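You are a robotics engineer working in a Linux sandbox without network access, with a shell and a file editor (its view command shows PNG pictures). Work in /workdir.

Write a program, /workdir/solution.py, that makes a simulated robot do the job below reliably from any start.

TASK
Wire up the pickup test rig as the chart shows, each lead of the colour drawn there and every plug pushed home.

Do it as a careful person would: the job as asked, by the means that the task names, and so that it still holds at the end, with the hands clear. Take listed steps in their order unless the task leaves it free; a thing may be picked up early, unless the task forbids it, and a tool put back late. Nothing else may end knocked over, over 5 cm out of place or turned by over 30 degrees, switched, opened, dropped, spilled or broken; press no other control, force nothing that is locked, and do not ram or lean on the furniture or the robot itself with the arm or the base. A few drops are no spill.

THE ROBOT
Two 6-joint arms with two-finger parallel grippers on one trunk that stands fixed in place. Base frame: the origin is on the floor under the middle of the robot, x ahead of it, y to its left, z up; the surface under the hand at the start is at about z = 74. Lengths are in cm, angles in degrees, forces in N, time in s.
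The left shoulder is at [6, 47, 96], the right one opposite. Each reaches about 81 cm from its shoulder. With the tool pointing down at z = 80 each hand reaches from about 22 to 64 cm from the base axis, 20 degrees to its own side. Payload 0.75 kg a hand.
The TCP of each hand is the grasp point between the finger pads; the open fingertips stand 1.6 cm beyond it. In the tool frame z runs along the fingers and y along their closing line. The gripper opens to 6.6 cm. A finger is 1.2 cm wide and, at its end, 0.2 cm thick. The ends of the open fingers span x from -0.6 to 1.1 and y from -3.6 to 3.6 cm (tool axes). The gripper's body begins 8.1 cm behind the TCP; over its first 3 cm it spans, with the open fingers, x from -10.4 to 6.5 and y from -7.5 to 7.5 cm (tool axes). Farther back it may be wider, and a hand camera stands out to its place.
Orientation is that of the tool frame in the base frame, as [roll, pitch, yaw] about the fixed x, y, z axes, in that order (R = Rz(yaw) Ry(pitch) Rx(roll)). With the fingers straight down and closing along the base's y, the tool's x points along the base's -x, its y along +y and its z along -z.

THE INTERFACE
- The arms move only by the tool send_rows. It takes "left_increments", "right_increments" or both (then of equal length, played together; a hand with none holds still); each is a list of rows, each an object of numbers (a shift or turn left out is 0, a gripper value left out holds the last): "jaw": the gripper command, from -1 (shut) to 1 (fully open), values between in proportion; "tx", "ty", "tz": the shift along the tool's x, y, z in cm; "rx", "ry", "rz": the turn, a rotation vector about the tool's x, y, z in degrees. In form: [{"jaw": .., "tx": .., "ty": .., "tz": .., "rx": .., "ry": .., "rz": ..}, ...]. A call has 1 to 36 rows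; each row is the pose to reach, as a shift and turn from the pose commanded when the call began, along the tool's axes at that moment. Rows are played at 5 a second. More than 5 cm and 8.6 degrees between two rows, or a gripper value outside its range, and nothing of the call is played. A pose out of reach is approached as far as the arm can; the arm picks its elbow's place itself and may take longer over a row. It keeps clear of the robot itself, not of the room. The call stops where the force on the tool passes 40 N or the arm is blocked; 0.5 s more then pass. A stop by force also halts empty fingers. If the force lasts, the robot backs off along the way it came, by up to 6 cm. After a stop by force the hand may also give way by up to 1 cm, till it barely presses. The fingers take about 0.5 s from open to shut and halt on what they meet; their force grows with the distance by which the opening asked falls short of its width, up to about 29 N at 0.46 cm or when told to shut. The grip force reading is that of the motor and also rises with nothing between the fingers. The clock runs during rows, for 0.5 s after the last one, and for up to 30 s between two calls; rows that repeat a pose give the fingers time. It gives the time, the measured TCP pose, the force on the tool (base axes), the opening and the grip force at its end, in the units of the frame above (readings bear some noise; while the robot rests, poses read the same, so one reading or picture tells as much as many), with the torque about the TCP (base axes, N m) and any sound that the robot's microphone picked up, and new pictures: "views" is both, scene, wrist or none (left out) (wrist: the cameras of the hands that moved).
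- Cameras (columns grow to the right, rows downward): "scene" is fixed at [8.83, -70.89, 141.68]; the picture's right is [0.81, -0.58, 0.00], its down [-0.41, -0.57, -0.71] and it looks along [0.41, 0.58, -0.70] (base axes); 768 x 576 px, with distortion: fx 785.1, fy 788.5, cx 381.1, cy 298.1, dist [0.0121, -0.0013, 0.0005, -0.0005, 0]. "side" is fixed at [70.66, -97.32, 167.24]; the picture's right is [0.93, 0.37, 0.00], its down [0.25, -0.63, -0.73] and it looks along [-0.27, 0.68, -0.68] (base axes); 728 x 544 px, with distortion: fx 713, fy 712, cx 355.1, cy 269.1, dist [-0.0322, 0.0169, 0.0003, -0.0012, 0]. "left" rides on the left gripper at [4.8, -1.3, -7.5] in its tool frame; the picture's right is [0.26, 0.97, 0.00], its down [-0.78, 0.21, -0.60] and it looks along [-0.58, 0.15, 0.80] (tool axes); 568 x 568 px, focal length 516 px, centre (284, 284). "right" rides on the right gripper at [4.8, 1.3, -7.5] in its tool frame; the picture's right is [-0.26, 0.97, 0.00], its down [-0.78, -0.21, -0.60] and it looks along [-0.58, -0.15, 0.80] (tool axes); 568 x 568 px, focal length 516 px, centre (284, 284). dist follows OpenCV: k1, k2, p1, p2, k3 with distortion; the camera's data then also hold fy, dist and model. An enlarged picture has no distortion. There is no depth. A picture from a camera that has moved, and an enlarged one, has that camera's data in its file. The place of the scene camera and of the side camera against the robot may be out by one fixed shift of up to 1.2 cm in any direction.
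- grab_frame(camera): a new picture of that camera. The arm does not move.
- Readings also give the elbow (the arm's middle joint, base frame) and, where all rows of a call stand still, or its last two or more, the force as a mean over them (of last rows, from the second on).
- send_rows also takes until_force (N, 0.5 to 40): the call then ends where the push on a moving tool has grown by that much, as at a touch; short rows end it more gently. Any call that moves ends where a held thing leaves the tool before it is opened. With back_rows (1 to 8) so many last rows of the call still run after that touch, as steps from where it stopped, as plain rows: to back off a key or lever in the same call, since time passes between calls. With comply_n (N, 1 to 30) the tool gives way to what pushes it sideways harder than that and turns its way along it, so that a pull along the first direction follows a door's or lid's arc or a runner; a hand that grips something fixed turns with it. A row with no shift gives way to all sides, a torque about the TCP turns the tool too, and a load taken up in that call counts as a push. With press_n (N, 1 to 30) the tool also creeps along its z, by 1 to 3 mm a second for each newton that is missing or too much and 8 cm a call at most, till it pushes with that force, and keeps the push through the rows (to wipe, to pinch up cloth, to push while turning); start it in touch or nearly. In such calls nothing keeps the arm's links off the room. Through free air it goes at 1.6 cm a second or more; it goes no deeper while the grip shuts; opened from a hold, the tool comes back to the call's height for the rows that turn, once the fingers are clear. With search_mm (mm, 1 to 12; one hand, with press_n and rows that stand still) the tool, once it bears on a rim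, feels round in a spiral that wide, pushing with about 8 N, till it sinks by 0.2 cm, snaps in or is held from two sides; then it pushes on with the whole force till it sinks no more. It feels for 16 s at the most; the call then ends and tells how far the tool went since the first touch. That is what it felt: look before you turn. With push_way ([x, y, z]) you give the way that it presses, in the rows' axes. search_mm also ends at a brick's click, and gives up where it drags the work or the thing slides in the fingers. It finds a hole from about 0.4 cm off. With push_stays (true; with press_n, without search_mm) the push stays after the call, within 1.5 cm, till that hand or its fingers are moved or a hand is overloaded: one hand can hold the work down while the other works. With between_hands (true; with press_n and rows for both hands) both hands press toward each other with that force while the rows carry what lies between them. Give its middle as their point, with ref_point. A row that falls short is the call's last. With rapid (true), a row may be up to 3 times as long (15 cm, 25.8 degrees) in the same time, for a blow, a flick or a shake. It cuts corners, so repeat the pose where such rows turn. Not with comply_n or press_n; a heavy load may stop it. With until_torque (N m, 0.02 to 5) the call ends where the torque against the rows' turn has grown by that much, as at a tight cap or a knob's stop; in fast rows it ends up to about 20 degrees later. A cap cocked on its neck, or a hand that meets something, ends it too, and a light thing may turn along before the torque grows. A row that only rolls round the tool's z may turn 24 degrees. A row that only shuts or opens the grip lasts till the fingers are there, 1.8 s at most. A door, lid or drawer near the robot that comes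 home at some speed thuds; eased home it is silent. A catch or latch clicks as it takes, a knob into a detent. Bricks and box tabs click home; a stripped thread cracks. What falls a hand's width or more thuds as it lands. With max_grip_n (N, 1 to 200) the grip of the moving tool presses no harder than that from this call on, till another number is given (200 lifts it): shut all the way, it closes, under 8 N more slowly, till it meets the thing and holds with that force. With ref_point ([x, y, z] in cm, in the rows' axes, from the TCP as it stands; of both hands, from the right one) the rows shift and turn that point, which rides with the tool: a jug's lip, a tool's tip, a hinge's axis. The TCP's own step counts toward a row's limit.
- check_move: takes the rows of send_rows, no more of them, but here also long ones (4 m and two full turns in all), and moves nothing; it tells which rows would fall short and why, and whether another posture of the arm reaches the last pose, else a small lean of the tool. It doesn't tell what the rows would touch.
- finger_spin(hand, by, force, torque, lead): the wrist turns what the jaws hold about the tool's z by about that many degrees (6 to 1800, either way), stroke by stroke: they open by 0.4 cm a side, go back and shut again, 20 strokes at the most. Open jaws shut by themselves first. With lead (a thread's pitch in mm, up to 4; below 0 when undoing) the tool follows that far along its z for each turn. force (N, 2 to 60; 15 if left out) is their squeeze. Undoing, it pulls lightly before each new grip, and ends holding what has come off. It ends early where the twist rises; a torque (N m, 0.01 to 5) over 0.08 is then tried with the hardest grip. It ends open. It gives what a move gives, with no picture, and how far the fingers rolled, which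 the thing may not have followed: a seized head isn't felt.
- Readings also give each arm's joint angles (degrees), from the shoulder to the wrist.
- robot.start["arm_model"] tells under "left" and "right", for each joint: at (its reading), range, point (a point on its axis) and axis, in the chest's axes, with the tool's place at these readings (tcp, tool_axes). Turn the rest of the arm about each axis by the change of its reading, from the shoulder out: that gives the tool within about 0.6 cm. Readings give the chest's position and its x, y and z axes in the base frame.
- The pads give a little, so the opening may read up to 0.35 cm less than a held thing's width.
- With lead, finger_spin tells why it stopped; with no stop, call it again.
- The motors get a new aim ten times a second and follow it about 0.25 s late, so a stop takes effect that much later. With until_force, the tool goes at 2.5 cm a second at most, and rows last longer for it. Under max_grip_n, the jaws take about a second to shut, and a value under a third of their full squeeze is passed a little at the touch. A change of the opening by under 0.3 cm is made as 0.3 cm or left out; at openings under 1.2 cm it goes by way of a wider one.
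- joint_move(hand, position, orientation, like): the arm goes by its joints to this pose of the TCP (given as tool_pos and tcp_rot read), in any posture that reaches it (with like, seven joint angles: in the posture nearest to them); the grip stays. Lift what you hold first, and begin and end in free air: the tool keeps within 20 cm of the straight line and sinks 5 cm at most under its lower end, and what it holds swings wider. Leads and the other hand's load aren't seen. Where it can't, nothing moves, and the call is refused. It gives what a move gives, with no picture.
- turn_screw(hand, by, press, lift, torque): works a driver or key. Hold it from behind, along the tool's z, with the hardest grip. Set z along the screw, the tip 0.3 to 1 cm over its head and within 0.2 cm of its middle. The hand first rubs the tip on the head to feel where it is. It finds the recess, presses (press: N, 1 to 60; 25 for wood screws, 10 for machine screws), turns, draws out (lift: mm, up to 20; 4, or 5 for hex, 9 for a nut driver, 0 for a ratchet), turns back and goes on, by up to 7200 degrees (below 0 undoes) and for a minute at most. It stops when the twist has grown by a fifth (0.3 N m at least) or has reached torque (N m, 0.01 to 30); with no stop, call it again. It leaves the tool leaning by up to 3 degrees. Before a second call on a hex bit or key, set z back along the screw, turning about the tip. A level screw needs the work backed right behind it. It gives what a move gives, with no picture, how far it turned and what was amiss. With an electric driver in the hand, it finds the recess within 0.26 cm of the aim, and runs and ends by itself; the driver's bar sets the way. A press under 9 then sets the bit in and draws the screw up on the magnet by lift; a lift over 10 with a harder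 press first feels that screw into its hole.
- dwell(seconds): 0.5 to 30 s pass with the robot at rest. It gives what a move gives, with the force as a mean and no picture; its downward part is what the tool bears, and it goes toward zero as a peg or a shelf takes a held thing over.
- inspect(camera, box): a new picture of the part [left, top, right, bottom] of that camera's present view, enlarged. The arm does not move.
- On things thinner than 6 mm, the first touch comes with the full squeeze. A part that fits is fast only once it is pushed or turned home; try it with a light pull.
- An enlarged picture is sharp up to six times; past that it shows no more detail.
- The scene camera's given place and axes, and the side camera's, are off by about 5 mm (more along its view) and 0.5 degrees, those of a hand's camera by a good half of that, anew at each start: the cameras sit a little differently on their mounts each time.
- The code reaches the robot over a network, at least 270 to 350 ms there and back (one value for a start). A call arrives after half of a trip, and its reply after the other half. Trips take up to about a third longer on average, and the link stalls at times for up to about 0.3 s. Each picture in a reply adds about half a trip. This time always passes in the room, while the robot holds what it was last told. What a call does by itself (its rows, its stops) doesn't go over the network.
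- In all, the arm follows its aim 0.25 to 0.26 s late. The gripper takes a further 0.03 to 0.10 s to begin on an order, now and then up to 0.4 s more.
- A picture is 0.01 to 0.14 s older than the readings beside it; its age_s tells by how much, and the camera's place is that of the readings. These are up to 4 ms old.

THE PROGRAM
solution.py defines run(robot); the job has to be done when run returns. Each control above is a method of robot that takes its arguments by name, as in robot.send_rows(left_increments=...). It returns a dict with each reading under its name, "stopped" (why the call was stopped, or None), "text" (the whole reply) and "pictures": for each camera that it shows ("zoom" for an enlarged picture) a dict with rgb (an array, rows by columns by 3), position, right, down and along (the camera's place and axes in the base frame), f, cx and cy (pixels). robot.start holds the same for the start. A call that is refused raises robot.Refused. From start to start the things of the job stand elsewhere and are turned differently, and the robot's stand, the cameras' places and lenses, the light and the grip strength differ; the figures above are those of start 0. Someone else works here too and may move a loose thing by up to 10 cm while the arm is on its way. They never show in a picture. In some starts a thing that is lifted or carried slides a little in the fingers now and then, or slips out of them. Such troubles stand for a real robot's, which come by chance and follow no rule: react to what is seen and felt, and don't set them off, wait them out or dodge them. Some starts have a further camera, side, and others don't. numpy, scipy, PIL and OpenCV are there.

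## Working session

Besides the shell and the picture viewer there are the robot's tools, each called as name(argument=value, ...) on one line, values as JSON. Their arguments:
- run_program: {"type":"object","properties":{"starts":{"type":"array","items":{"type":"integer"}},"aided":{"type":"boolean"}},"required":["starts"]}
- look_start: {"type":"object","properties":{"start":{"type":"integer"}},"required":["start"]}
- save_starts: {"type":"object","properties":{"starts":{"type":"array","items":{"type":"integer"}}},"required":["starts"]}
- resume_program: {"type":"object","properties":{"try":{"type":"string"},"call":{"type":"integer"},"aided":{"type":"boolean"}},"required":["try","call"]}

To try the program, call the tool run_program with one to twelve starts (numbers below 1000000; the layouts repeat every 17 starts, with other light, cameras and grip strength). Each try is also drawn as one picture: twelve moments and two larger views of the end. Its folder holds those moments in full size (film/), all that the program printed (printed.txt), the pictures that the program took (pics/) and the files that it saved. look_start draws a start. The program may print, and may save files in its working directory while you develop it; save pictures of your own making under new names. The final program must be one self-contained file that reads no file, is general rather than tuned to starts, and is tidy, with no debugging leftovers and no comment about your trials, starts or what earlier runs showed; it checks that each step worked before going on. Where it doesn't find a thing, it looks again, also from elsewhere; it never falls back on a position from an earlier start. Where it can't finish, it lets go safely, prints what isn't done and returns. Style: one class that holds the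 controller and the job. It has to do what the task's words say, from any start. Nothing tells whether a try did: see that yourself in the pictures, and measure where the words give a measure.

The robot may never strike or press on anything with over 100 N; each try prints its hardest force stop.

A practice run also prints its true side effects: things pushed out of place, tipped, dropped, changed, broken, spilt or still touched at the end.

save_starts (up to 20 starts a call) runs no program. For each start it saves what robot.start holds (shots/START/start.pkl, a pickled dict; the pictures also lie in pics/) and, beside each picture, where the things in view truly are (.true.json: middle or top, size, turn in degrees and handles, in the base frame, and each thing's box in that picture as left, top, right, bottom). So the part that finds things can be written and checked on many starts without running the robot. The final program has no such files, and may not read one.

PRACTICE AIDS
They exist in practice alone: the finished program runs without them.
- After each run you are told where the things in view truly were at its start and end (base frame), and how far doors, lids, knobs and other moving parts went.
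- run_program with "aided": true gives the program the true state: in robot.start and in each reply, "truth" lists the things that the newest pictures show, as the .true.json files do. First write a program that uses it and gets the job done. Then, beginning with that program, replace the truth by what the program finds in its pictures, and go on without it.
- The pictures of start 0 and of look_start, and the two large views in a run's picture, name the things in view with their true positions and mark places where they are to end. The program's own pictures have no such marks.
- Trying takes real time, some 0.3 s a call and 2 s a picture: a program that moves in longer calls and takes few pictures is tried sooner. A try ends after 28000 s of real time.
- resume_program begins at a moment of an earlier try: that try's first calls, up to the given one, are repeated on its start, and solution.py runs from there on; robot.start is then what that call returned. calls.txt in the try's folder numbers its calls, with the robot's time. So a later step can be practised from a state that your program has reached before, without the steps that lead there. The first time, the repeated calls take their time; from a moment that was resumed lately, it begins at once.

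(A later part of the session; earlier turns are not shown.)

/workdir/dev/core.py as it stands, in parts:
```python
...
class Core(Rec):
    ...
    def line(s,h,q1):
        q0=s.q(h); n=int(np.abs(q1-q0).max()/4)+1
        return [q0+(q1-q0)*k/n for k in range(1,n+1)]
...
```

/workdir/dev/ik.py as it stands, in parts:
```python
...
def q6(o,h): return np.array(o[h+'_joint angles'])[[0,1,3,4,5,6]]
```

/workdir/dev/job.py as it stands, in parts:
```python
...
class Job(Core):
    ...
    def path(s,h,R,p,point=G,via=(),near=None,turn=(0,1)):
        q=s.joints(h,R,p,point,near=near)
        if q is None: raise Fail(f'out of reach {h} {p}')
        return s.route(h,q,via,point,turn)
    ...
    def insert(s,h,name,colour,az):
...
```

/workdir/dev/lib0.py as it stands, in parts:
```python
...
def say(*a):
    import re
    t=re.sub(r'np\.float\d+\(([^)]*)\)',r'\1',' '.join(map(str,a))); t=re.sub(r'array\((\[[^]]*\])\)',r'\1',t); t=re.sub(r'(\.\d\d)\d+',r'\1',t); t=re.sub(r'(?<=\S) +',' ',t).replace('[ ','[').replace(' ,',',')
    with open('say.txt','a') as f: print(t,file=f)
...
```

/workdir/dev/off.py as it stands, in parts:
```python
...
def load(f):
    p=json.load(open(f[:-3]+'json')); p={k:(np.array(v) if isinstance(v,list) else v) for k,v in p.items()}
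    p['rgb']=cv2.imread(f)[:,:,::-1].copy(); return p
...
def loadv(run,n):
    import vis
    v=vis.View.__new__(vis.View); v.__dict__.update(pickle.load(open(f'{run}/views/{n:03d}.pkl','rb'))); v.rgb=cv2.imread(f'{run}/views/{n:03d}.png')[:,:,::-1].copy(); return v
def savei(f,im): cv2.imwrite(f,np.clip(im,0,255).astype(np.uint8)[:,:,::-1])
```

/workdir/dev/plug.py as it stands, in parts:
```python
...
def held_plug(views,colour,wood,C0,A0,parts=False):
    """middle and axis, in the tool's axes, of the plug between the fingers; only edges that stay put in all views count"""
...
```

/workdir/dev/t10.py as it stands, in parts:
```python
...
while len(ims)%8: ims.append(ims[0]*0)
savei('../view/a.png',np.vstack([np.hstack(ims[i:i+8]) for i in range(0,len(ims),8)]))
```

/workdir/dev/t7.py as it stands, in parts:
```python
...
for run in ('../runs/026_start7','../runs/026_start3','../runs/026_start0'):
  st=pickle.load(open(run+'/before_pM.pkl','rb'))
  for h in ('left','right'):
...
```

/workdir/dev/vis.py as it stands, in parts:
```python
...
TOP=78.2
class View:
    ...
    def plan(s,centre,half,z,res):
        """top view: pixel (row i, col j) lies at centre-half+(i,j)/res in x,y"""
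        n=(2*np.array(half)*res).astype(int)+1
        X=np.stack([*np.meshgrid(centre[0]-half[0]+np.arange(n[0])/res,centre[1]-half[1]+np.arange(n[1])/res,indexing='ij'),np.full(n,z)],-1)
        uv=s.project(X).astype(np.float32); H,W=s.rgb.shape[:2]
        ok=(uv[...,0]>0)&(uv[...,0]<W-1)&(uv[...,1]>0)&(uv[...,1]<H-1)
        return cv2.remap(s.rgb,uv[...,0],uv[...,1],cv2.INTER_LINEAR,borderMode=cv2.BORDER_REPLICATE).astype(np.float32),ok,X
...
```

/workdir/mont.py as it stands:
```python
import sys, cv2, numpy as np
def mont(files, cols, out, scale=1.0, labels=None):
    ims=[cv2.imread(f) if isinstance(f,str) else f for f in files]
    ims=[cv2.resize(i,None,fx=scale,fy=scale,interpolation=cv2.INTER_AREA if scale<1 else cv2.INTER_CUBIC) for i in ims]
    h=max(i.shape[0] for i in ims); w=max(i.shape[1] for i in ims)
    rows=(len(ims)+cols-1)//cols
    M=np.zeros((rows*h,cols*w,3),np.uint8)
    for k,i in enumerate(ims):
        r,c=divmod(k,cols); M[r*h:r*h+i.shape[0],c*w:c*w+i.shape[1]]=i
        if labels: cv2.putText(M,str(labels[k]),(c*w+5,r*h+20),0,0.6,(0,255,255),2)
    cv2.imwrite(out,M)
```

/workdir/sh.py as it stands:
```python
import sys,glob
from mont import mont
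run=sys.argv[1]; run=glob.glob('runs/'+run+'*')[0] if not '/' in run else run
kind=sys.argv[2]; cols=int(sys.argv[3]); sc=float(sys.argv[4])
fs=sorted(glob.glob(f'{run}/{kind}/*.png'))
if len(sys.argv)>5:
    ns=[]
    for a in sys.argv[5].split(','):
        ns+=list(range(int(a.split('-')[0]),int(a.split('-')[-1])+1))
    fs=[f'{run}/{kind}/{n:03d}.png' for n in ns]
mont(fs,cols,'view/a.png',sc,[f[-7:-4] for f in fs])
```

View /workdir/view/a.png

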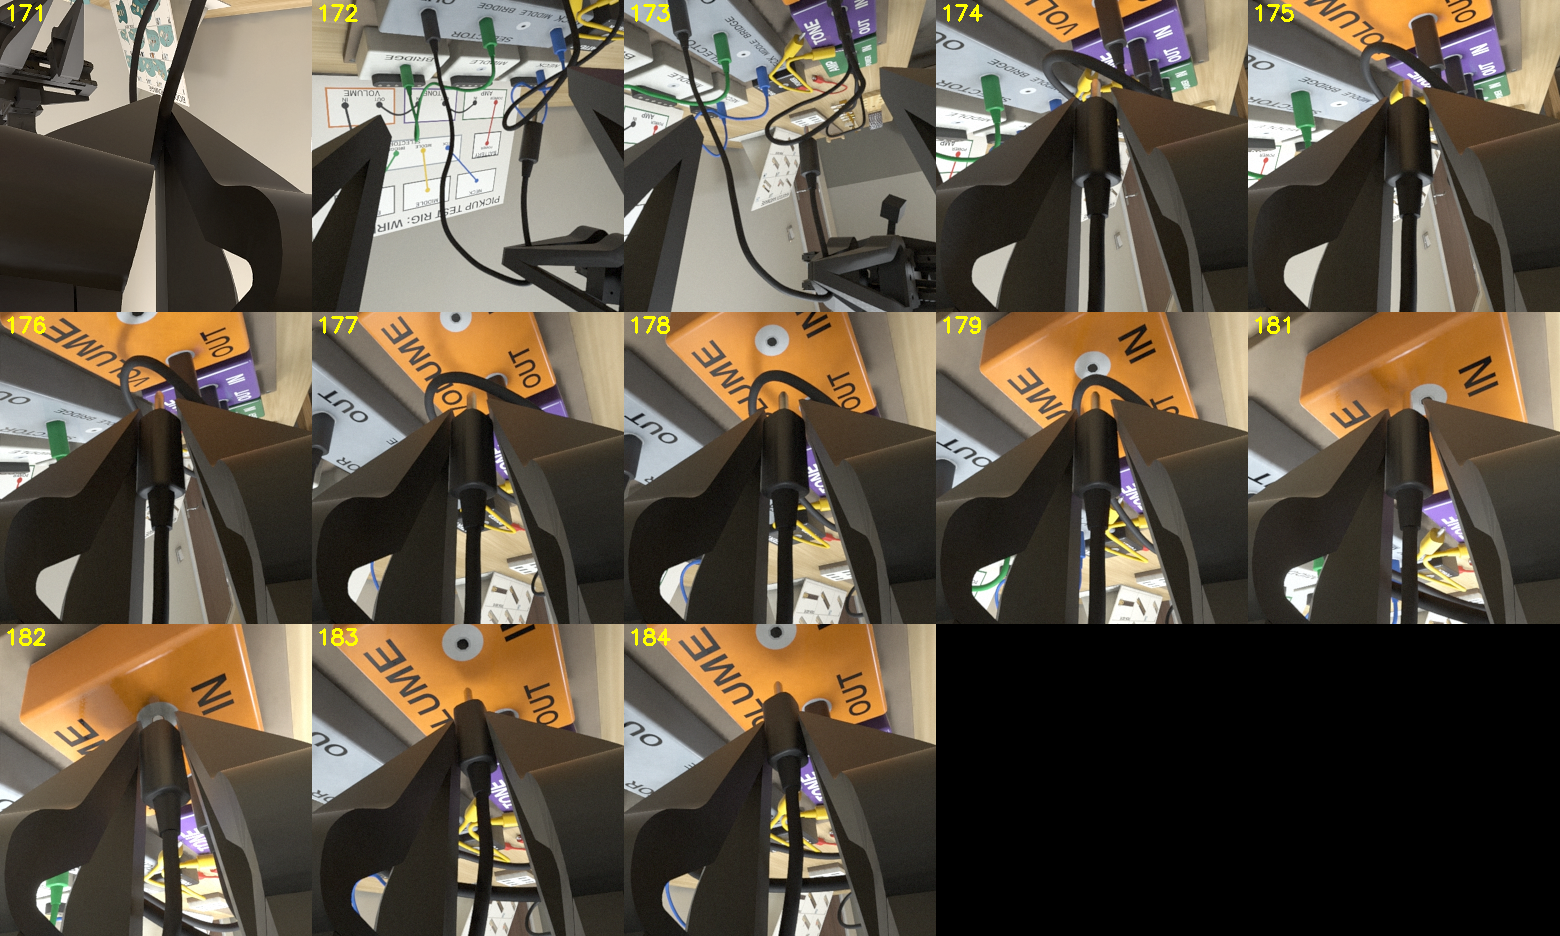

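```bash
cd /workdir && show(){ awk -v a="$2" -v n="$3" '$0~a&&!d{c=n;d=1} c>0{print; c--}' runs/028_start$1/say.txt | cut -c1-190; echo; }; show 28 "approach pM" 58; show 22 "approach pM" 16; show 24 "approach pB" 12
```

```text
  approach pM (27.12, -45.89, 2, [38.83, 65.8, 43.1, 15.34, 22.74, -17.96])
  cord 23 0.85 0.31
  in hand 26 [0.31 0. 1.15] was [0.49 0. 1.29] tilt 50.18 50.87 0.0 0.71
  hole [-0.03 0.03 -0.1 ] 0.90 lean [-0.01 0.01 -1. ]
  ref 28 stroke err [-0.36 0.25 -0.28] hole [-0.65 -0.05 0.28] 0.49
  try [0. 0.] got [-0.02 -0.13 -0.02]
  try [0. 0.] got [0. -0.19 -0.15]
  try [0. 0.] got [0.17 0.1 0.19]
  try [0. 0.] got [0.1 -0.09 0.24]
  try [-0.04 0.04] got [0.02 -0.03 0.24]
  try [-0.08 0.04] got [-0.23 0.15 -0.13]
  NO ENTRY
  in hand 33 [0.29 -0.01 1.13] was [0.31 0. 1.15] tilt 48.81 50.18 0.0 0.71
  hole [-0.05 0.02 -0.11] 0.97 lean [-0.01 0.01 -1. ]
  ref 35 stroke err [-0.25 0.24 -0.09] hole [-0.18 -0.04 0.09] 0.45
  try [0. 0.] got [0.18 -0.03 0.35]
  try [-0.04 -0. ] got [-0.1 0.01 0.15]
  try [0.04 0. ] got [0.18 -0.07 0.37]
  try [0. 0.] got [0.08 -0.05 0.35]
  try [-0. 0.04] got [0.05 0.08 0.41]
  try [-0.08 0. ] got [-0.19 -0.07 0.22]
  NO ENTRY
  in hand 40 [0.28 -0.01 1.12] was [0.29 -0.01 1.13] tilt 49.15 48.81 7.02e-05 0.70
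  hole [-0.02 0.04 -0.09] 0.85 lean [-0.01 0.01 -1. ]
  ref 42 stroke err [-0.4 0.29 -0.35] hole [-0.62 -0.08 0.35] 0.54
  try [0. 0.] got [0.04 -0.07 -0.02]
  try [-0.04 0. ] got [-0.06 0.03 0.08]
  try [0.08 -0. ] got [0.14 -0.21 -0.01]
  try [0.08 0.04] got [0.26 0.15 0.41]
  try [0.08 -0. ] got [-0.18 -0.09 -0.09]
  try [0.08 0.04] got [0.06 -0.04 -0.05]
  NO ENTRY
  in hand 47 [0.27 -0.01 1.11] was [0.28 -0.01 1.12] tilt 48.12 49.15 0.25 0.70
  hole [-0.04 0.01 -0.06] 1.07 lean [-0.01 0.01 -1. ]
  ref 49 stroke err [-0.27 0.24 -0.33] hole [-0.66 -0.04 0.33] 0.56
  try [0. 0.] got [0.13 -0.1 0.36]
  try [-0.04 0. ] got [-0.09 0.02 0.1 ]
  try [0.04 -0. ] got [-0.03 0.03 0.1 ]
  try [0.08 -0. ] got [0.13 0.05 0.26]
  try [-0.04 -0.04] got [0.1 -0.03 0.45]
  try [-0.16 -0.04] got [-0.28 -0.13 0.03]
  NO ENTRY
FAIL no entry call 104 t 294.6 1.09 0.31
dump fail_104.pkl after call 104
  hanging [54, 55] [([1.14, -1.02, -0.27], [-0.14, -0.14, -0.98], 0.61)]
  cord 56 0.42 0.0
FAIL no cord call 118 t 328.5 1.09 0.0
dump fail_118.pkl after call 118
  hanging [59, 60] [([1.4, -0.99, -0.21], [-0.15, -0.14, -0.98], 0.61)]
  cord 61 0.49 0.0
FAIL no cord call 130 t 357.5 1.09 0.0
dump fail_130.pkl after call 130
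  hanging [64, 65] [([1.41, -1.16, -0.77], [-0.22, -0.26, -0.94], 0.61)]
  cord 66 0.41 0.0
FAIL no cord call 142 t 386.4 1.09 0.0
dump fail_142.pkl after call 142
   TEXT ['heard: thud, thud']
== blue sN pN left t 401.1

  approach pM (27.81, -52.35, 2, [38.11, 65.51, 43.75, 27.46, 23.84, -37.24])
  cord 23 0.86 0.22
  in hand 26 [0.36 0.05 1.46] was [0.21 0. 1.33] tilt 52.52 49.77 0.25 0.72
  hole [0. -0. 0.] 1.06 lean [0. 0. -1.]
  ref 28 stroke err [-0.06 -0.16 0.05] hole [-0.11 0.02 -0.05] 0.88
  try [0. 0.] got [0.07 0.09 -0.09]
  try [-0.04 0. ] got [-0.01 -0.05 -0.1 ]
  try [-0.08 0. ] got [0.01 -0.09 0.03]
  try [-0.12 0. ] got [-0.19 0.04 -0.1 ]
  try [0.08 -0. ] got [0.01 -0.12 -0.12]
  try [0.12 -0. ] got [0.2 0. -0.03]
  NO ENTRY
  in hand 33 [0.3 0.04 1.4 ] was [0.36 0.05 1.46] tilt 53.30 52.52 0.38 0.72
  hole [-0.01 0. -0.01] 1.00 lean [-0.01 0.01 -1. ]
  ref 35 stroke err [-0.17 -0.02 0.02] hole [0.03 -0.02 -0.02] 0.81
  try [0. 0.] got [0.02 0.1 -0.2 ]

  approach pB (29.74, 60.02, 2, [32.04, 64.28, 46.95, 43.71, 33.63, -56.37])
  in hand 77 [0.09 -0.01 1.09] was [0.11 -0. 1.1 ] tilt 48.31 50.03 0.51 0.58
  hole [-0.17 0.3 0.38] 1.04 lean [-0.02 -0.01 -1. ]
  ref 79 stroke err [-0.26 -0.15 -0.02] hole [0.16 0. 0.02] 0.77
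  try [0. 0.] got [0.09 0.05 -0.04]
  try [-0.04 -0. ] got [0.01 0.07 -0.12]
  try [-0.08 -0.04] got [-0.19 -0.03 -0.13]
  try [-0. -0.04] got [-0.07 -0.03 -0.11]
  try [0.08 -0.04] got [0.13 -0.03 -0.05]
  try [-0. -0.04] got [-0.03 0.03 -0.26]
   push 0 7 2 0 [-0.14 0.02 -0.72] [-4.29 1.28 6.2 ] 1.08
   push 0 15 2 0 [-0.19 0.03 -0.97] [3.36 0.56 15.5 ] 1.08
```

```bash
cd /workdir && python3 - <<'E'
import json,glob,re
for n in range(17):
    f=glob.glob(f'shots/{n}/pics/*scene*.true.json')+glob.glob(f'shots/{n}/*scene*.true.json')
    if not f: print(n,'none'); continue
    T=json.load(open(f[0]))
    if n==0: print(type(T), (list(T)[:3] if isinstance(T,dict) else T[:2]))
    T=T if isinstance(T,list) else T.get('things',T)
    print(n,[(t['name'],t.get('middle',t.get('top'))[:2]) for t in T if 'plug' not in t['name'] and 'lead' not in t['name']][:3])
E
grep -h '^rig' runs/028_*/say.txt
```

```text
<class 'dict'> ['time_s', 'things']
0 []
1 []
2 []
3 []
4 []
5 []
6 []
7 []
8 []
9 []
10 []
11 []
12 []
13 []
14 []
15 []
16 []
rig [40.06 -5.22] 14
rig [39.19 -0.43] 14
rig [52.62 0.25] 14
rig [46.52 14.12] 13
rig [41.12 2.24] 13
rig [52.29 -4.86] 14
rig [46.28 8.16] 14
rig [51.34 10.98] 14
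rig [41.71 -4.79] 13
rig [52.94 -5.53] 13
rig [46.37 4.59] 6
rig [49.42 0.2 ] 14
```

```bash
cd /workdir/dev && cat t3.py; cat off.py; cd .. ; python3 sh.py runs/028_start28 views 6 0.45 20-23,26-31,54-56,59-61 
```

```text
from off import *
from job import *
import sys
log=pickle.load(open(sys.argv[1]+'/log.pkl','rb')); h=sys.argv[2]
for i in range(int(sys.argv[3]),int(sys.argv[4])+1):
    n,k,o=log[i]
    if n=='send_rows' and h+'_increments' in k: print(i,o[h+'_tool_pos'],o[h+'_tcp_rot'],o[h+'_contact_force'],o[h+'_ft_torque'],o[h+'_gripper_width'],len(k[h+'_increments']))
import json,sys,glob
sys.path.insert(0,'/workdir')
from mont import mont
from lib0 import *
from scipy.optimize import least_squares
np.set_printoptions(precision=3,suppress=True,linewidth=170)
def load(f):
    p=json.load(open(f[:-3]+'json')); p={k:(np.array(v) if isinstance(v,list) else v) for k,v in p.items()}
    p['rgb']=cv2.imread(f)[:,:,::-1].copy(); return p
def camR(p): return np.array([p['right'],p['down'],p['along']]).T
def proj(p,X):
    d=(np.asarray(X,float)-p['position'])@camR(p)
    return d[...,:2]/d[...,2:]*p['f']+[p['cx'],p['cy']]
def ray(p,uv):
    uv=np.asarray(uv,float); d=np.concatenate([(uv-[p['cx'],p['cy']])/p['f'],np.ones(uv.shape[:-1]+(1,))],-1)
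    return d@camR(p).T
def hit(p,uv,z):
    d=ray(p,uv); return p['position']+d*((z-p['position'][2])/d[...,2:])
def tri(ps,uvs):
    A=np.zeros((3,3)); b=np.zeros(3)
    for p,uv in zip(ps,uvs):
        d=unit(ray(p,uv)); M=np.eye(3)-np.outer(d,d); A+=M; b+=M@p['position']
    return np.linalg.solve(A,b)
def loadv(run,n):
    import vis
    v=vis.View.__new__(vis.View); v.__dict__.update(pickle.load(open(f'{run}/views/{n:03d}.pkl','rb'))); v.rgb=cv2.imread(f'{run}/views/{n:03d}.png')[:,:,::-1].copy(); return v
def savei(f,im): cv2.imwrite(f,np.clip(im,0,255).astype(np.uint8)[:,:,::-1])
```

View /workdir/view/a.png

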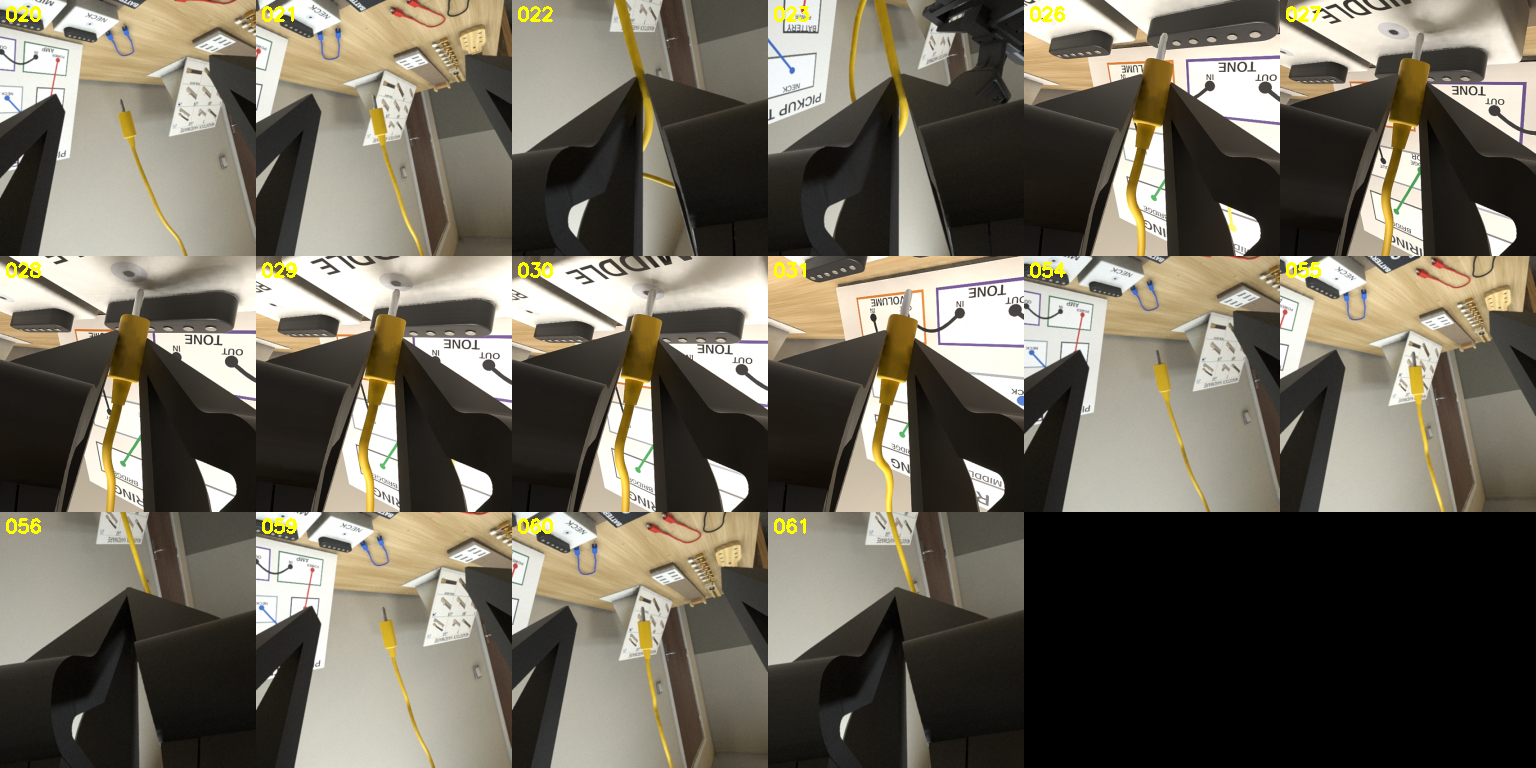

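```bash
cd /workdir/dev && grep -n "dump" ../runs/028_start28/say.txt | head -3; cat old/e18.py 2>/dev/null | head -20; cat e18.py; cat > t12.py <<'E'
from off import *
from job import *
import sys
log=pickle.load(open(sys.argv[1]+'/log.pkl','rb')); h=sys.argv[2]
for i in range(int(sys.argv[3]),int(sys.argv[4])+1):
    n,k,o=log[i]
    if n=='send_rows' and h+'_increments' in k: print(i,q6(o,h),o[h+'_tool_pos'],o[h+'_contact_force'],len(k[h+'_increments']),o['time'])
E
python3 t12.py ../runs/028_start28 left 40 62
```

```text
17:dump before_pM.pkl after call 21
68:dump fail_104.pkl after call 104
72:dump fail_118.pkl after call 118
def run(robot):
    s=Job(robot); s.setup()
    for h in SH: s.calibrate(h); s.survey(h,(0,)); s.park(h)
    s.work()
43 [ 38.8  59.7  44.3  14.1  26.5 -16.2] [61.75, -0.62, 86.06] [1.1, -0.5, 2.8] 16 137.9
45 [ 38.8  59.7  43.7  12.7  28.2 -14.9] [61.66, -0.41, 86.03] [3.6, -2.8, -3.4] 4 140.2
46 [ 39.   59.6  45.3  13.9  25.1 -16.1] [61.67, -0.66, 85.75] [-3.1, 1.4, 1.0] 4 142.0
47 [ 38.8  61.6  44.5  15.   24.5 -17.7] [61.76, -0.61, 83.97] [-7.9, 5.8, 2.8] 3 143.7
48 [ 37.7  60.3  50.1  17.5  22.  -20.7] [61.61, 1.21, 82.07] [10.2, -7.2, -4.7] 3 147.0
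49 [ 38.2  64.   44.   17.8  22.  -20.8] [62.38, -0.23, 81.99] [0.5, -1.1, 2.7] 15 151.1
51 [ 38.7  61.7  47.7  17.5  22.5 -20.5] [61.15, -0.16, 81.99] [-8.8, 5.8, 1.3] 15 155.6
52 [ 38.7  61.9  47.6  18.2  22.4 -21.5] [61.12, -0.22, 81.87] [-8.2, 5.5, 2.3] 15 159.4
53 [ 38.6  61.8  47.5  17.7  22.  -20.7] [61.41, -0.1, 82.2] [-4.4, 2.7, 1.6] 15 163.3
55 [ 38.6  61.6  47.7  18.5  22.3 -21.8] [61.24, -0.21, 82.26] [-3.9, 2.5, 1.4] 15 167.7
56 [ 38.6  61.4  48.1  18.2  22.1 -21.2] [61.23, -0.1, 82.26] [-3.3, 2.8, 2.0] 15 171.6
57 [ 38.4  61.4  48.4  18.1  22.3 -21.2] [61.2, 0.18, 81.89] [-7.0, 5.8, 1.8] 15 175.5
59 [ 38.4  58.1  49.7  17.9  22.6 -21.2] [61.32, 0.08, 84.99] [7.7, -5.4, -3.9] 3 177.5
60 [ 38.9  58.9  42.9  12.5  29.3 -14.8] [61.63, -0.67, 87.3] [-9.5, 6.6, 1.1] 3 179.0
61 [ 38.9  60.8  43.8  13.6  26.8 -15.9] [61.62, -0.59, 84.92] [-0.2, 0.4, 1.7] 4 180.9
62 [ 38.9  62.6  43.1  13.5  25.9 -15.9] [61.75, -0.58, 83.43] [-8.5, 6.4, 2.4] 3 182.6
```

```bash
cd /workdir && python3 - <<'E'
import json,glob,re,numpy as np
for n in range(17):
    P={}
    for f in glob.glob(f'shots/{n}/pics/*.true.json')+glob.glob(f'shots/{n}/*.true.json'):
        for t in json.load(open(f))['things']:
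            if 'plug' in t['name']: P[tuple(t['middle'])]=t['name'].split()[0]
    K=np.array(list(P)); D=np.linalg.norm(K[:,None]-K,axis=2)+99*np.eye(len(K)); N=list(P.values())
    print(n,len(K),[(N[i],N[j],round(D[i,j],1)) for i in range(len(K)) for j in range(i) if D[i,j]<3.6],'zmax',K[:,2].max())
E
for n in 17 18 20 21 22 23 24 25 27 28; do grep -A0 -n "^== \|pick view" runs/028_start$n/say.txt | awk -F'view ' '/==/{f=1} /pick view/&&f{split($2,a," "); printf "%s ",a[1]; f=0} END{print ""}'; done
```

```text
18 43 65 87 109 131 153 
18 40 62 84 106 128 150 
16 38 60 
18 40 62 84 106 132 154 
18 50 72 94 116 138 160 
17 39 61 83 110 132 154 
16 39 61 84 106 135 157 
18 40 66 88 110 132 175 
18 40 68 90 112 134 156 
18 72 94 116 138 160 192 Traceback (most recent call last):
  File "<stdin>", line 6, in <module>
KeyError: 'middle'
```

```bash
cd /workdir && python3 - <<'E'
import json,glob,re,numpy as np
for n in range(17):
    P={}
    for f in glob.glob(f'shots/{n}/pics/*.true.json')+glob.glob(f'shots/{n}/*.true.json'):
        for t in json.load(open(f))['things']:
            if n==0 and not P: print(t)
            m=[v for k,v in t.items() if k.startswith('middle')]
            if 'plug' in t['name']: P[tuple(m[0])]=t['name'].split()[0]
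    K=np.array(list(P)); D=np.linalg.norm(K[:,None]-K,axis=2)+99*np.eye(len(K)); N=list(P.values())
    print(n,len(K),[(N[i],N[j],float(round(D[i,j],1))) for i in range(len(K)) for j in range(i) if D[i,j]<3.6],'zmax',K[:,2].max())
E
python3 - <<'E'
import sys; sys.path.insert(0,'/workdir'); from mont import mont
fs=[f'/workdir/runs/028_start{n}/views/{v:03d}.png' for n,v in ((27,38),(27,40),(27,41),(20,58),(20,59),(20,60),(20,61),(23,15),(23,16),(23,37),(24,14),(24,15))]
mont(fs,4,'/workdir/view/a.png',.7,[f[-22:-4] for f in fs])
E
```

```text
{'name': 'blue lead', 'centre': [56.1, 25.7, 74.3], 'corners': [[53.5, 18.9, 74.6], [57.5, 18.6, 74.6], [58.0, 31.5, 74.2], [55.2, 31.5, 74.2]], 'top_z': 74.6, 'box': [483, 186, 519, 223]}
{'name': 'blue plug', 'centre': [57.3, 16.3, 74.6], 'size': [1.2, 1.2, 5.0], 'yaw': 131.0, 'tilt': 90, 'foot_top_z': [74.0, 75.2], 'box': [494, 222, 504, 238]}Traceback (most recent call last):
  File "<stdin>", line 8, in <module>
IndexError: list index out of range
```

View /workdir/view/a.png

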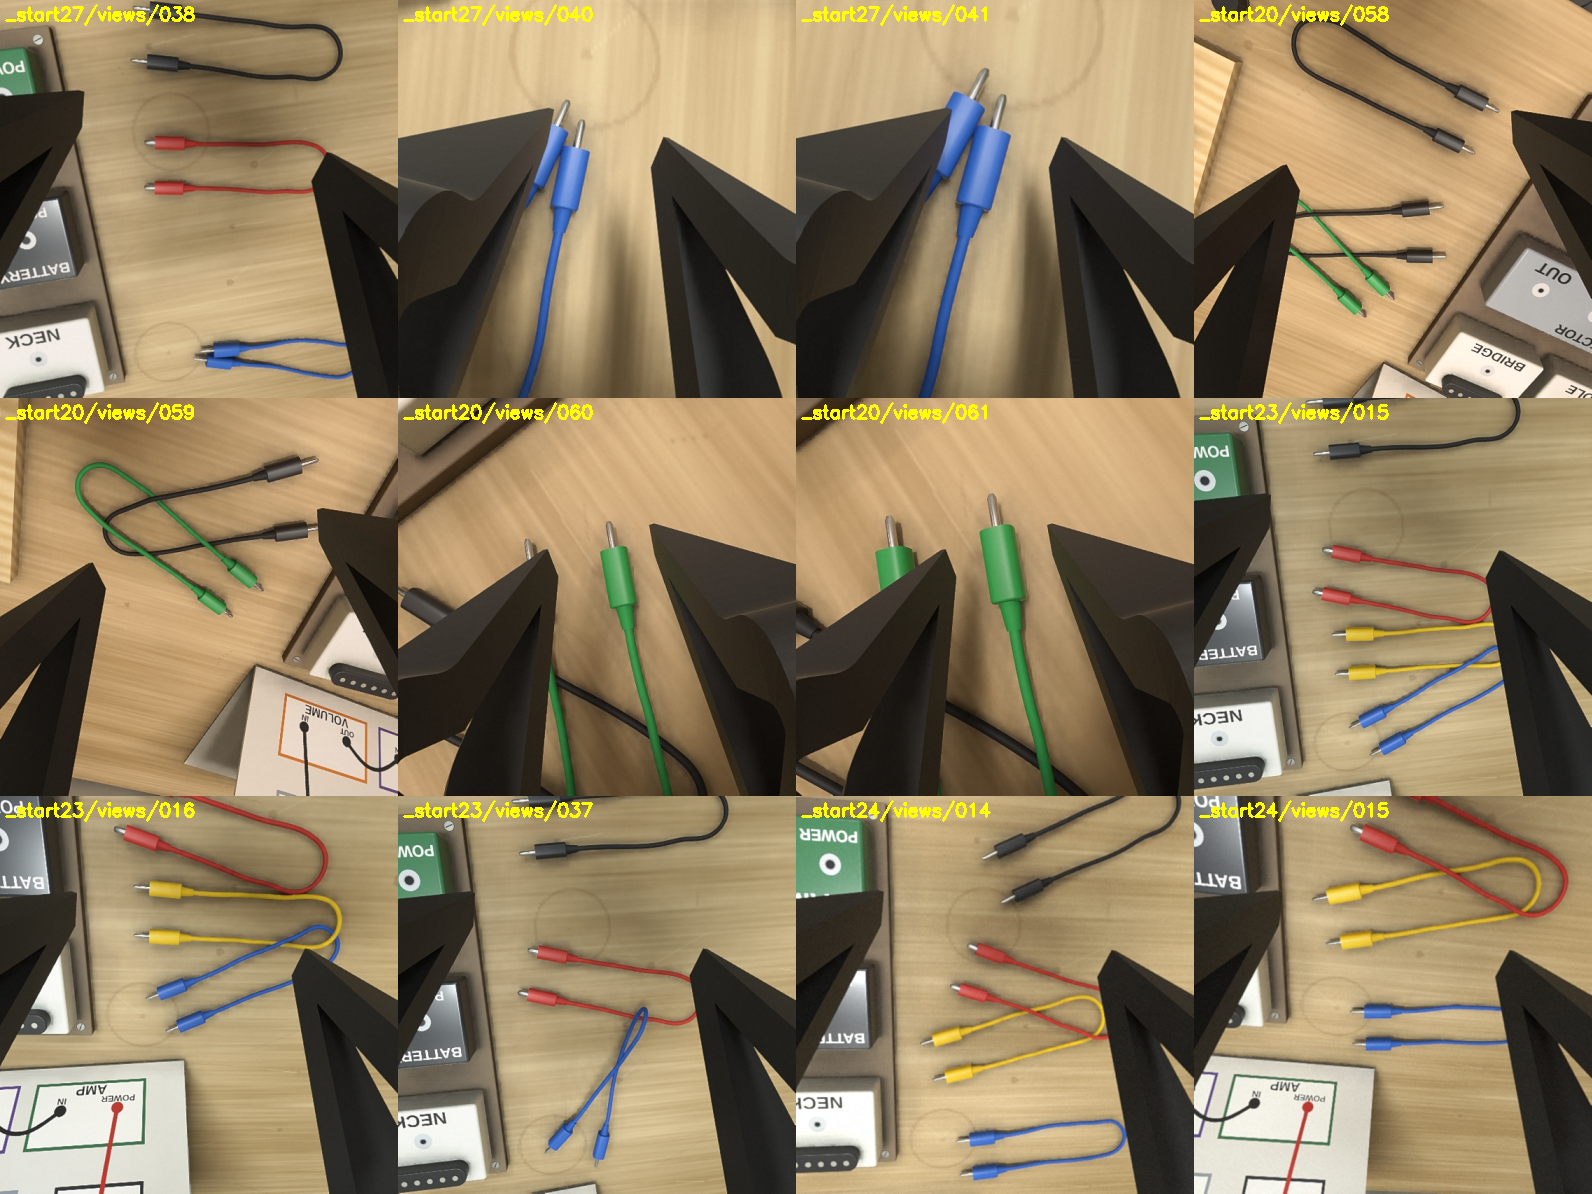

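```bash
cd /workdir && python3 - <<'E'
import json,glob,re,numpy as np
for n in range(17):
    P={}
    for f in glob.glob(f'shots/{n}/pics/*.true.json')+glob.glob(f'shots/{n}/*.true.json'):
        for t in json.load(open(f))['things']:
            if 'plug' in t['name']: P[tuple(t['centre'])]=t['name'].split()[0]
    K=np.array(list(P)); D=np.linalg.norm(K[:,None]-K,axis=2)+99*np.eye(len(K)); N=list(P.values())
    print(n,len(K),[(N[i],N[j],float(round(D[i,j],1))) for i in range(len(K)) for j in range(i) if D[i,j]<3.6],'zmax',K[:,2].max(), 'x',K[:,0].min(),K[:,0].max())
E
```

```text
0 10 [] zmax 74.6 x 22.7 57.3
1 10 [] zmax 74.6 x 23.6 56.3
2 10 [] zmax 74.6 x 33.0 71.7
3 10 [] zmax 74.6 x 31.2 59.9
4 10 [] zmax 74.6 x 23.7 55.3
5 10 [] zmax 74.6 x 37.5 66.1
6 10 [] zmax 74.6 x 29.1 61.8
7 10 [] zmax 74.6 x 37.8 70.0
8 10 [] zmax 74.6 x 24.9 56.0
9 10 [] zmax 74.6 x 32.8 67.3
10 10 [('blue', 'blue', 1.5)] zmax 74.6 x 29.9 63.0
11 10 [] zmax 74.6 x 34.9 68.4
12 10 [] zmax 74.6 x 34.3 70.3
13 10 [] zmax 74.6 x 30.7 62.2
14 10 [] zmax 74.6 x 27.6 58.8
15 10 [] zmax 74.6 x 33.7 68.6
16 10 [('green', 'green', 3.4)] zmax 74.7 x 30.3 63.1
```

```bash
cd /workdir && python3 - <<'E'
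import glob,re,numpy as np
for d in sorted(glob.glob('runs/028_start*')):
    out=[];prev=''
    for l in open(d+'/say.txt'):
        if l.startswith('  in hand'):
            x=list(map(float,re.findall(r'-?\d+\.?\d*(?:e-?\d+)?',l))); dC=np.array(x[1:4])-x[4:7]
            if np.hypot(dC[0],dC[2])>.3 or abs(x[7]-x[8])>4 or x[10]<.5: out.append((int(x[0]),dC.round(2).tolist(),round(x[7]),round(x[8]),x[10]))
    print(d[-2:],out)
E
grep -h -A6 "left the tool" runs/028_start25/say.txt | head -5; grep -B3 "FAIL no cord\|FAIL no hang" runs/028_start{18,21,22,23,25}/say.txt | grep -v "^--" | cut -c9-150
```

```text
17 [(73, [0.15, -0.04, 0.12], 54, 50, 0.71)]
18 []
19 []
20 [(24, [0.09, 0.01, 0.08], 54, 50, 0.71)]
21 [(177, [-0.53, -0.01, -0.5], 55, 46, 0.67), (185, [-0.05, -0.02, -0.03], 64, 56, 0.62), (195, [-0.06, -0.04, 0.0], 91, 64, 0.5)]
22 [(124, [0.3, -0.06, 0.25], 51, 50, 0.68)]
23 [(69, [0.25, -0.02, 0.21], 52, 50, 0.72), (140, [0.26, -0.07, 0.21], 52, 50, 0.73)]
24 []
25 [(104, [0.18, 0.02, 0.14], 56, 51, 0.74), (166, [-0.26, 0.0, -0.22], 50, 49, 0.51)]
26 []
27 [(172, [0.04, 0.04, 0.03], 46, 50, 0.66)]
28 [(176, [-0.55, -0.2, -0.45], 22, 50, 0.54)]
   TEXT ['stopped in row 3 (right hand): the held thing left the tool; the commanded pose is now the measured one']
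FAIL stopped in row 3 (right hand): the held thing left the tool; the commanded pose is now the measured one call 366 t 882.0 0.0 0.0
dump fail_366.pkl after call 366
  cord 142 0.91 0.0
  hanging [143, 144] [([1.39, -2.3, -1.47], [-0.19, 0.03, -0.98], 0.77)]
_start18/say.txt-  held [0.31 0. 1.35] 49.88
_start18/say.txt-  hanging [152, 153] [([2.13, 1.05, 1.95], [-0.09, 0.03, -1. ], 0.63), ([2.9, 1.93, 1.96], [0.42, 0.57, -0.71], 0.51)]
_start18/say.txt-  cord 154 0.16 0.0
_start18/say.txt:FAIL no cord call 418 t 1036.8 1.08 0.0
_start21/say.txt-282 closed t 683.8 [45.21, -20.39, 75.61] [-176.3, -41.2, 112.1] F [-1.6, -1.2, 0.2] w 1.08 32.9 q [18.2, 48.1, 0.0, 86.3, 46
_start21/say.txt-  held [0.28 -0. 1.34] 49.47
_start21/say.txt-  hanging [108, 109] []
_start21/say.txt:FAIL no hanging plug call 286 t 699.0 6.6 1.08
_start22/say.txt-  held [0.37 0. 1.33] 49.53
_start22/say.txt-  hanging [162, 163] [([2.31, 1.41, 1.92], [-0.08, 0.04, -1. ], 0.62), ([2.94, 2.16, 1.97], [0.17, 0.3, -0.94], 0.45)]
_start22/say.txt-  cord 164 0.16 0.0
_start22/say.txt:FAIL no cord call 449 t 1082.3 1.08 0.0
_start23/say.txt-  held [0.34 0. 1.34] 50.08
_start23/say.txt-  hanging [85, 86] [([2.48, 2.97, 0.89], [-0.05, 0.1, -0.99], 0.47)]
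_start23/say.txt-  cord 87 0.19 0.0
_start23/say.txt:FAIL no cord call 226 t 568.8 1.09 0.0
_start25/say.txt-96 closed t 248.8 [56.23, 24.31, 75.34] [179.8, -39.0, -103.6] F [-7.4, 1.5, 1.5] w 1.1 29.1 q [11.1, 58.6, 0.0, 63.0, 42.8, 
_start25/say.txt-  held [0.4 0. 1.32] 50.05
_start25/say.txt-  hanging [42, 43] []
_start25/say.txt:FAIL no hanging plug call 100 t 263.7 1.1 6.55
```

```bash
cd /workdir/dev && cat > t13.py <<'E'
from off import *
from job import *
run='../runs/028_start28'; st=pickle.load(open(run+'/before_sO.pkl','rb'))
vs=[loadv(run,n) for n in (176,175,174)]
A=np.array([np.sin(np.radians(50)),0,np.cos(np.radians(50))])
print(held_plug(vs,'black',st['wood']['right'],np.array([.2,0,1.12]),A,True))
E
python3 t13.py
```

```text
(array([0.992], dtype=float32), array([[0.651, 0.722, 0.824, 0.746, 0.489, 0.408]]), array([0.068], dtype=float32)) [0.5  0.49 0.46 0.42 0.37 0.37 0.37 0.37 0.37 0.38 0.39 0.4  0.39 0.38 0.38 0.39 0.38 0.38 0.38 0.38 0.38]
(array([-0.298, -0.203,  0.717]), array([0.285, 0.018, 0.958]), np.float64(0.5465276685331645))
```

```bash
cd /workdir && python3 - <<'E'
import sys; sys.path.insert(0,'/workdir'); from mont import mont
fs=[f'/workdir/runs/028_start{n}/views/{v:03d}.png' for n,v in ((18,152),(18,153),(18,154),(22,162),(22,163),(22,164),(23,85),(23,86),(23,87),(21,108),(21,109),(25,42),(25,43),(25,140),(25,141))]
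mont(fs,5,'/workdir/view/a.png',.55,[f[-16:-4] for f in fs])
E
```

```text
(no output)
```

View /workdir/view/a.png

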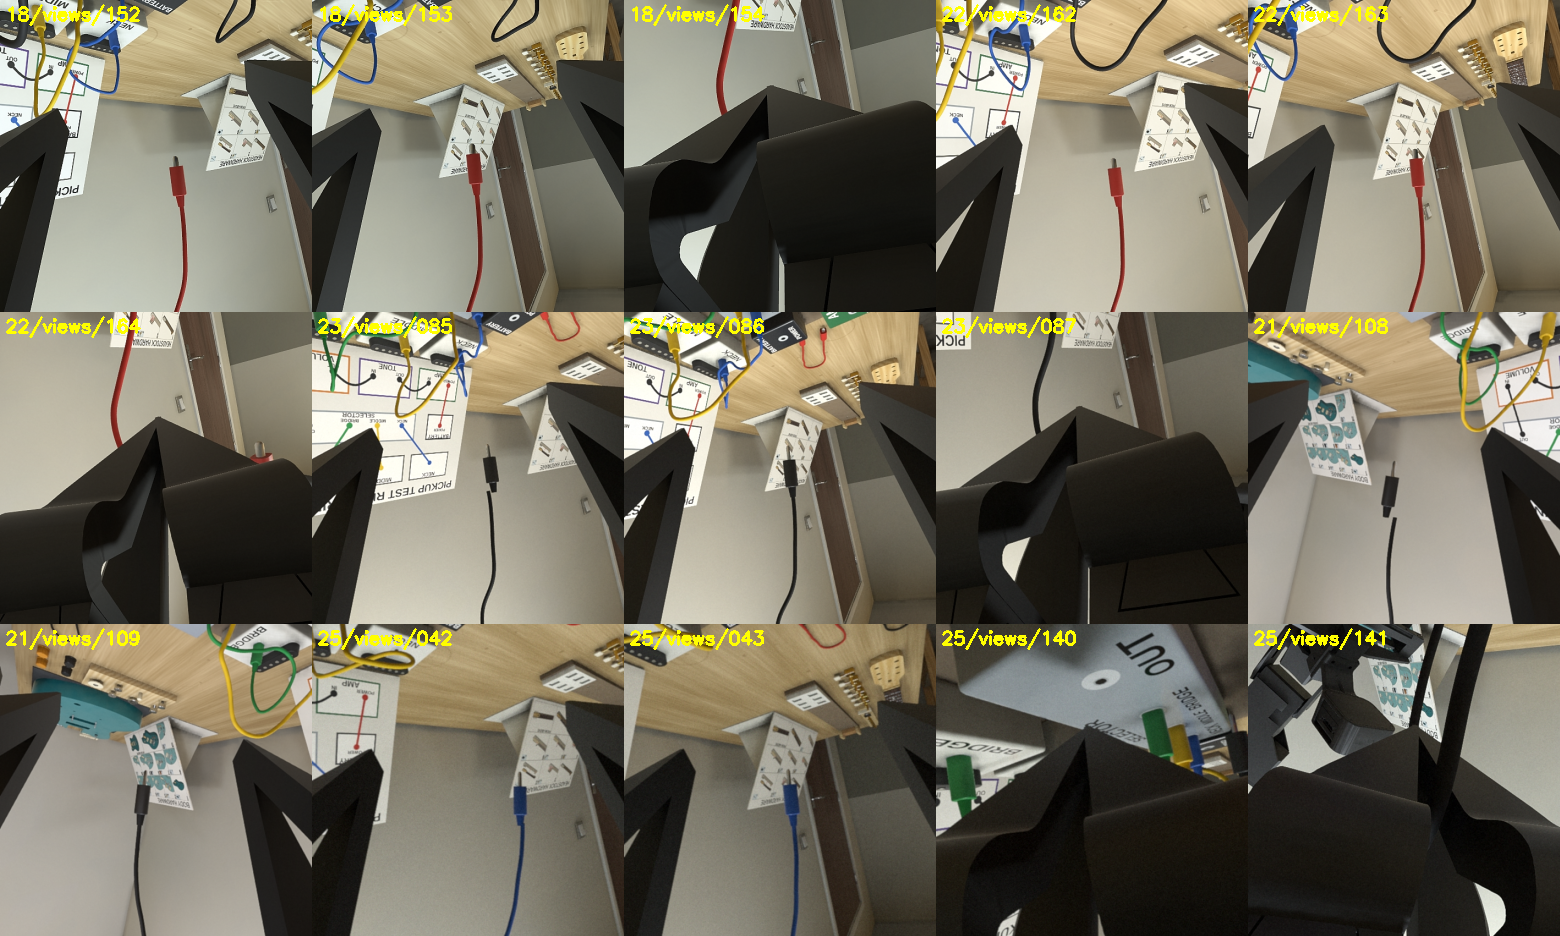

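```bash
cd /workdir/dev && cat > t14.py <<'E'
from off import *
from job import *
run='../runs/028_start21'; st=pickle.load(open(run+'/before_pM.pkl','rb')); rig=st['rig']
ims=[]
for n in (4,11):
    v=loadv(run,n); im,ok,X=v.plan(rig,(19,21),TOP,20); im=im.astype(np.uint8).copy()
    for x in range(-18,19,2):
        cv2.line(im,(0,int((x+19)*20)),(14,int((x+19)*20)),(255,255,0)); cv2.putText(im,str(x),(16,int((x+19)*20)+4),0,.4,(255,255,0))
        for y in range(-20,21,2): cv2.circle(im,(int((y+21)*20),int((x+19)*20)),1,(255,0,255),-1)
    for y in range(-20,21,2): cv2.putText(im,str(y),(int((y+21)*20)-8,12),0,.4,(255,255,0))
    ims.append(im)
savei('../view/a.png',np.hstack(ims))
import json
for f in glob.glob('../shots/0/pics/*scene*.true.json'):
    for t in json.load(open(f))['things']:
        if 'plug' not in t['name'] and 'lead' not in t['name']: print(t)
E
python3 t14.py
```

```text
(no output)
```

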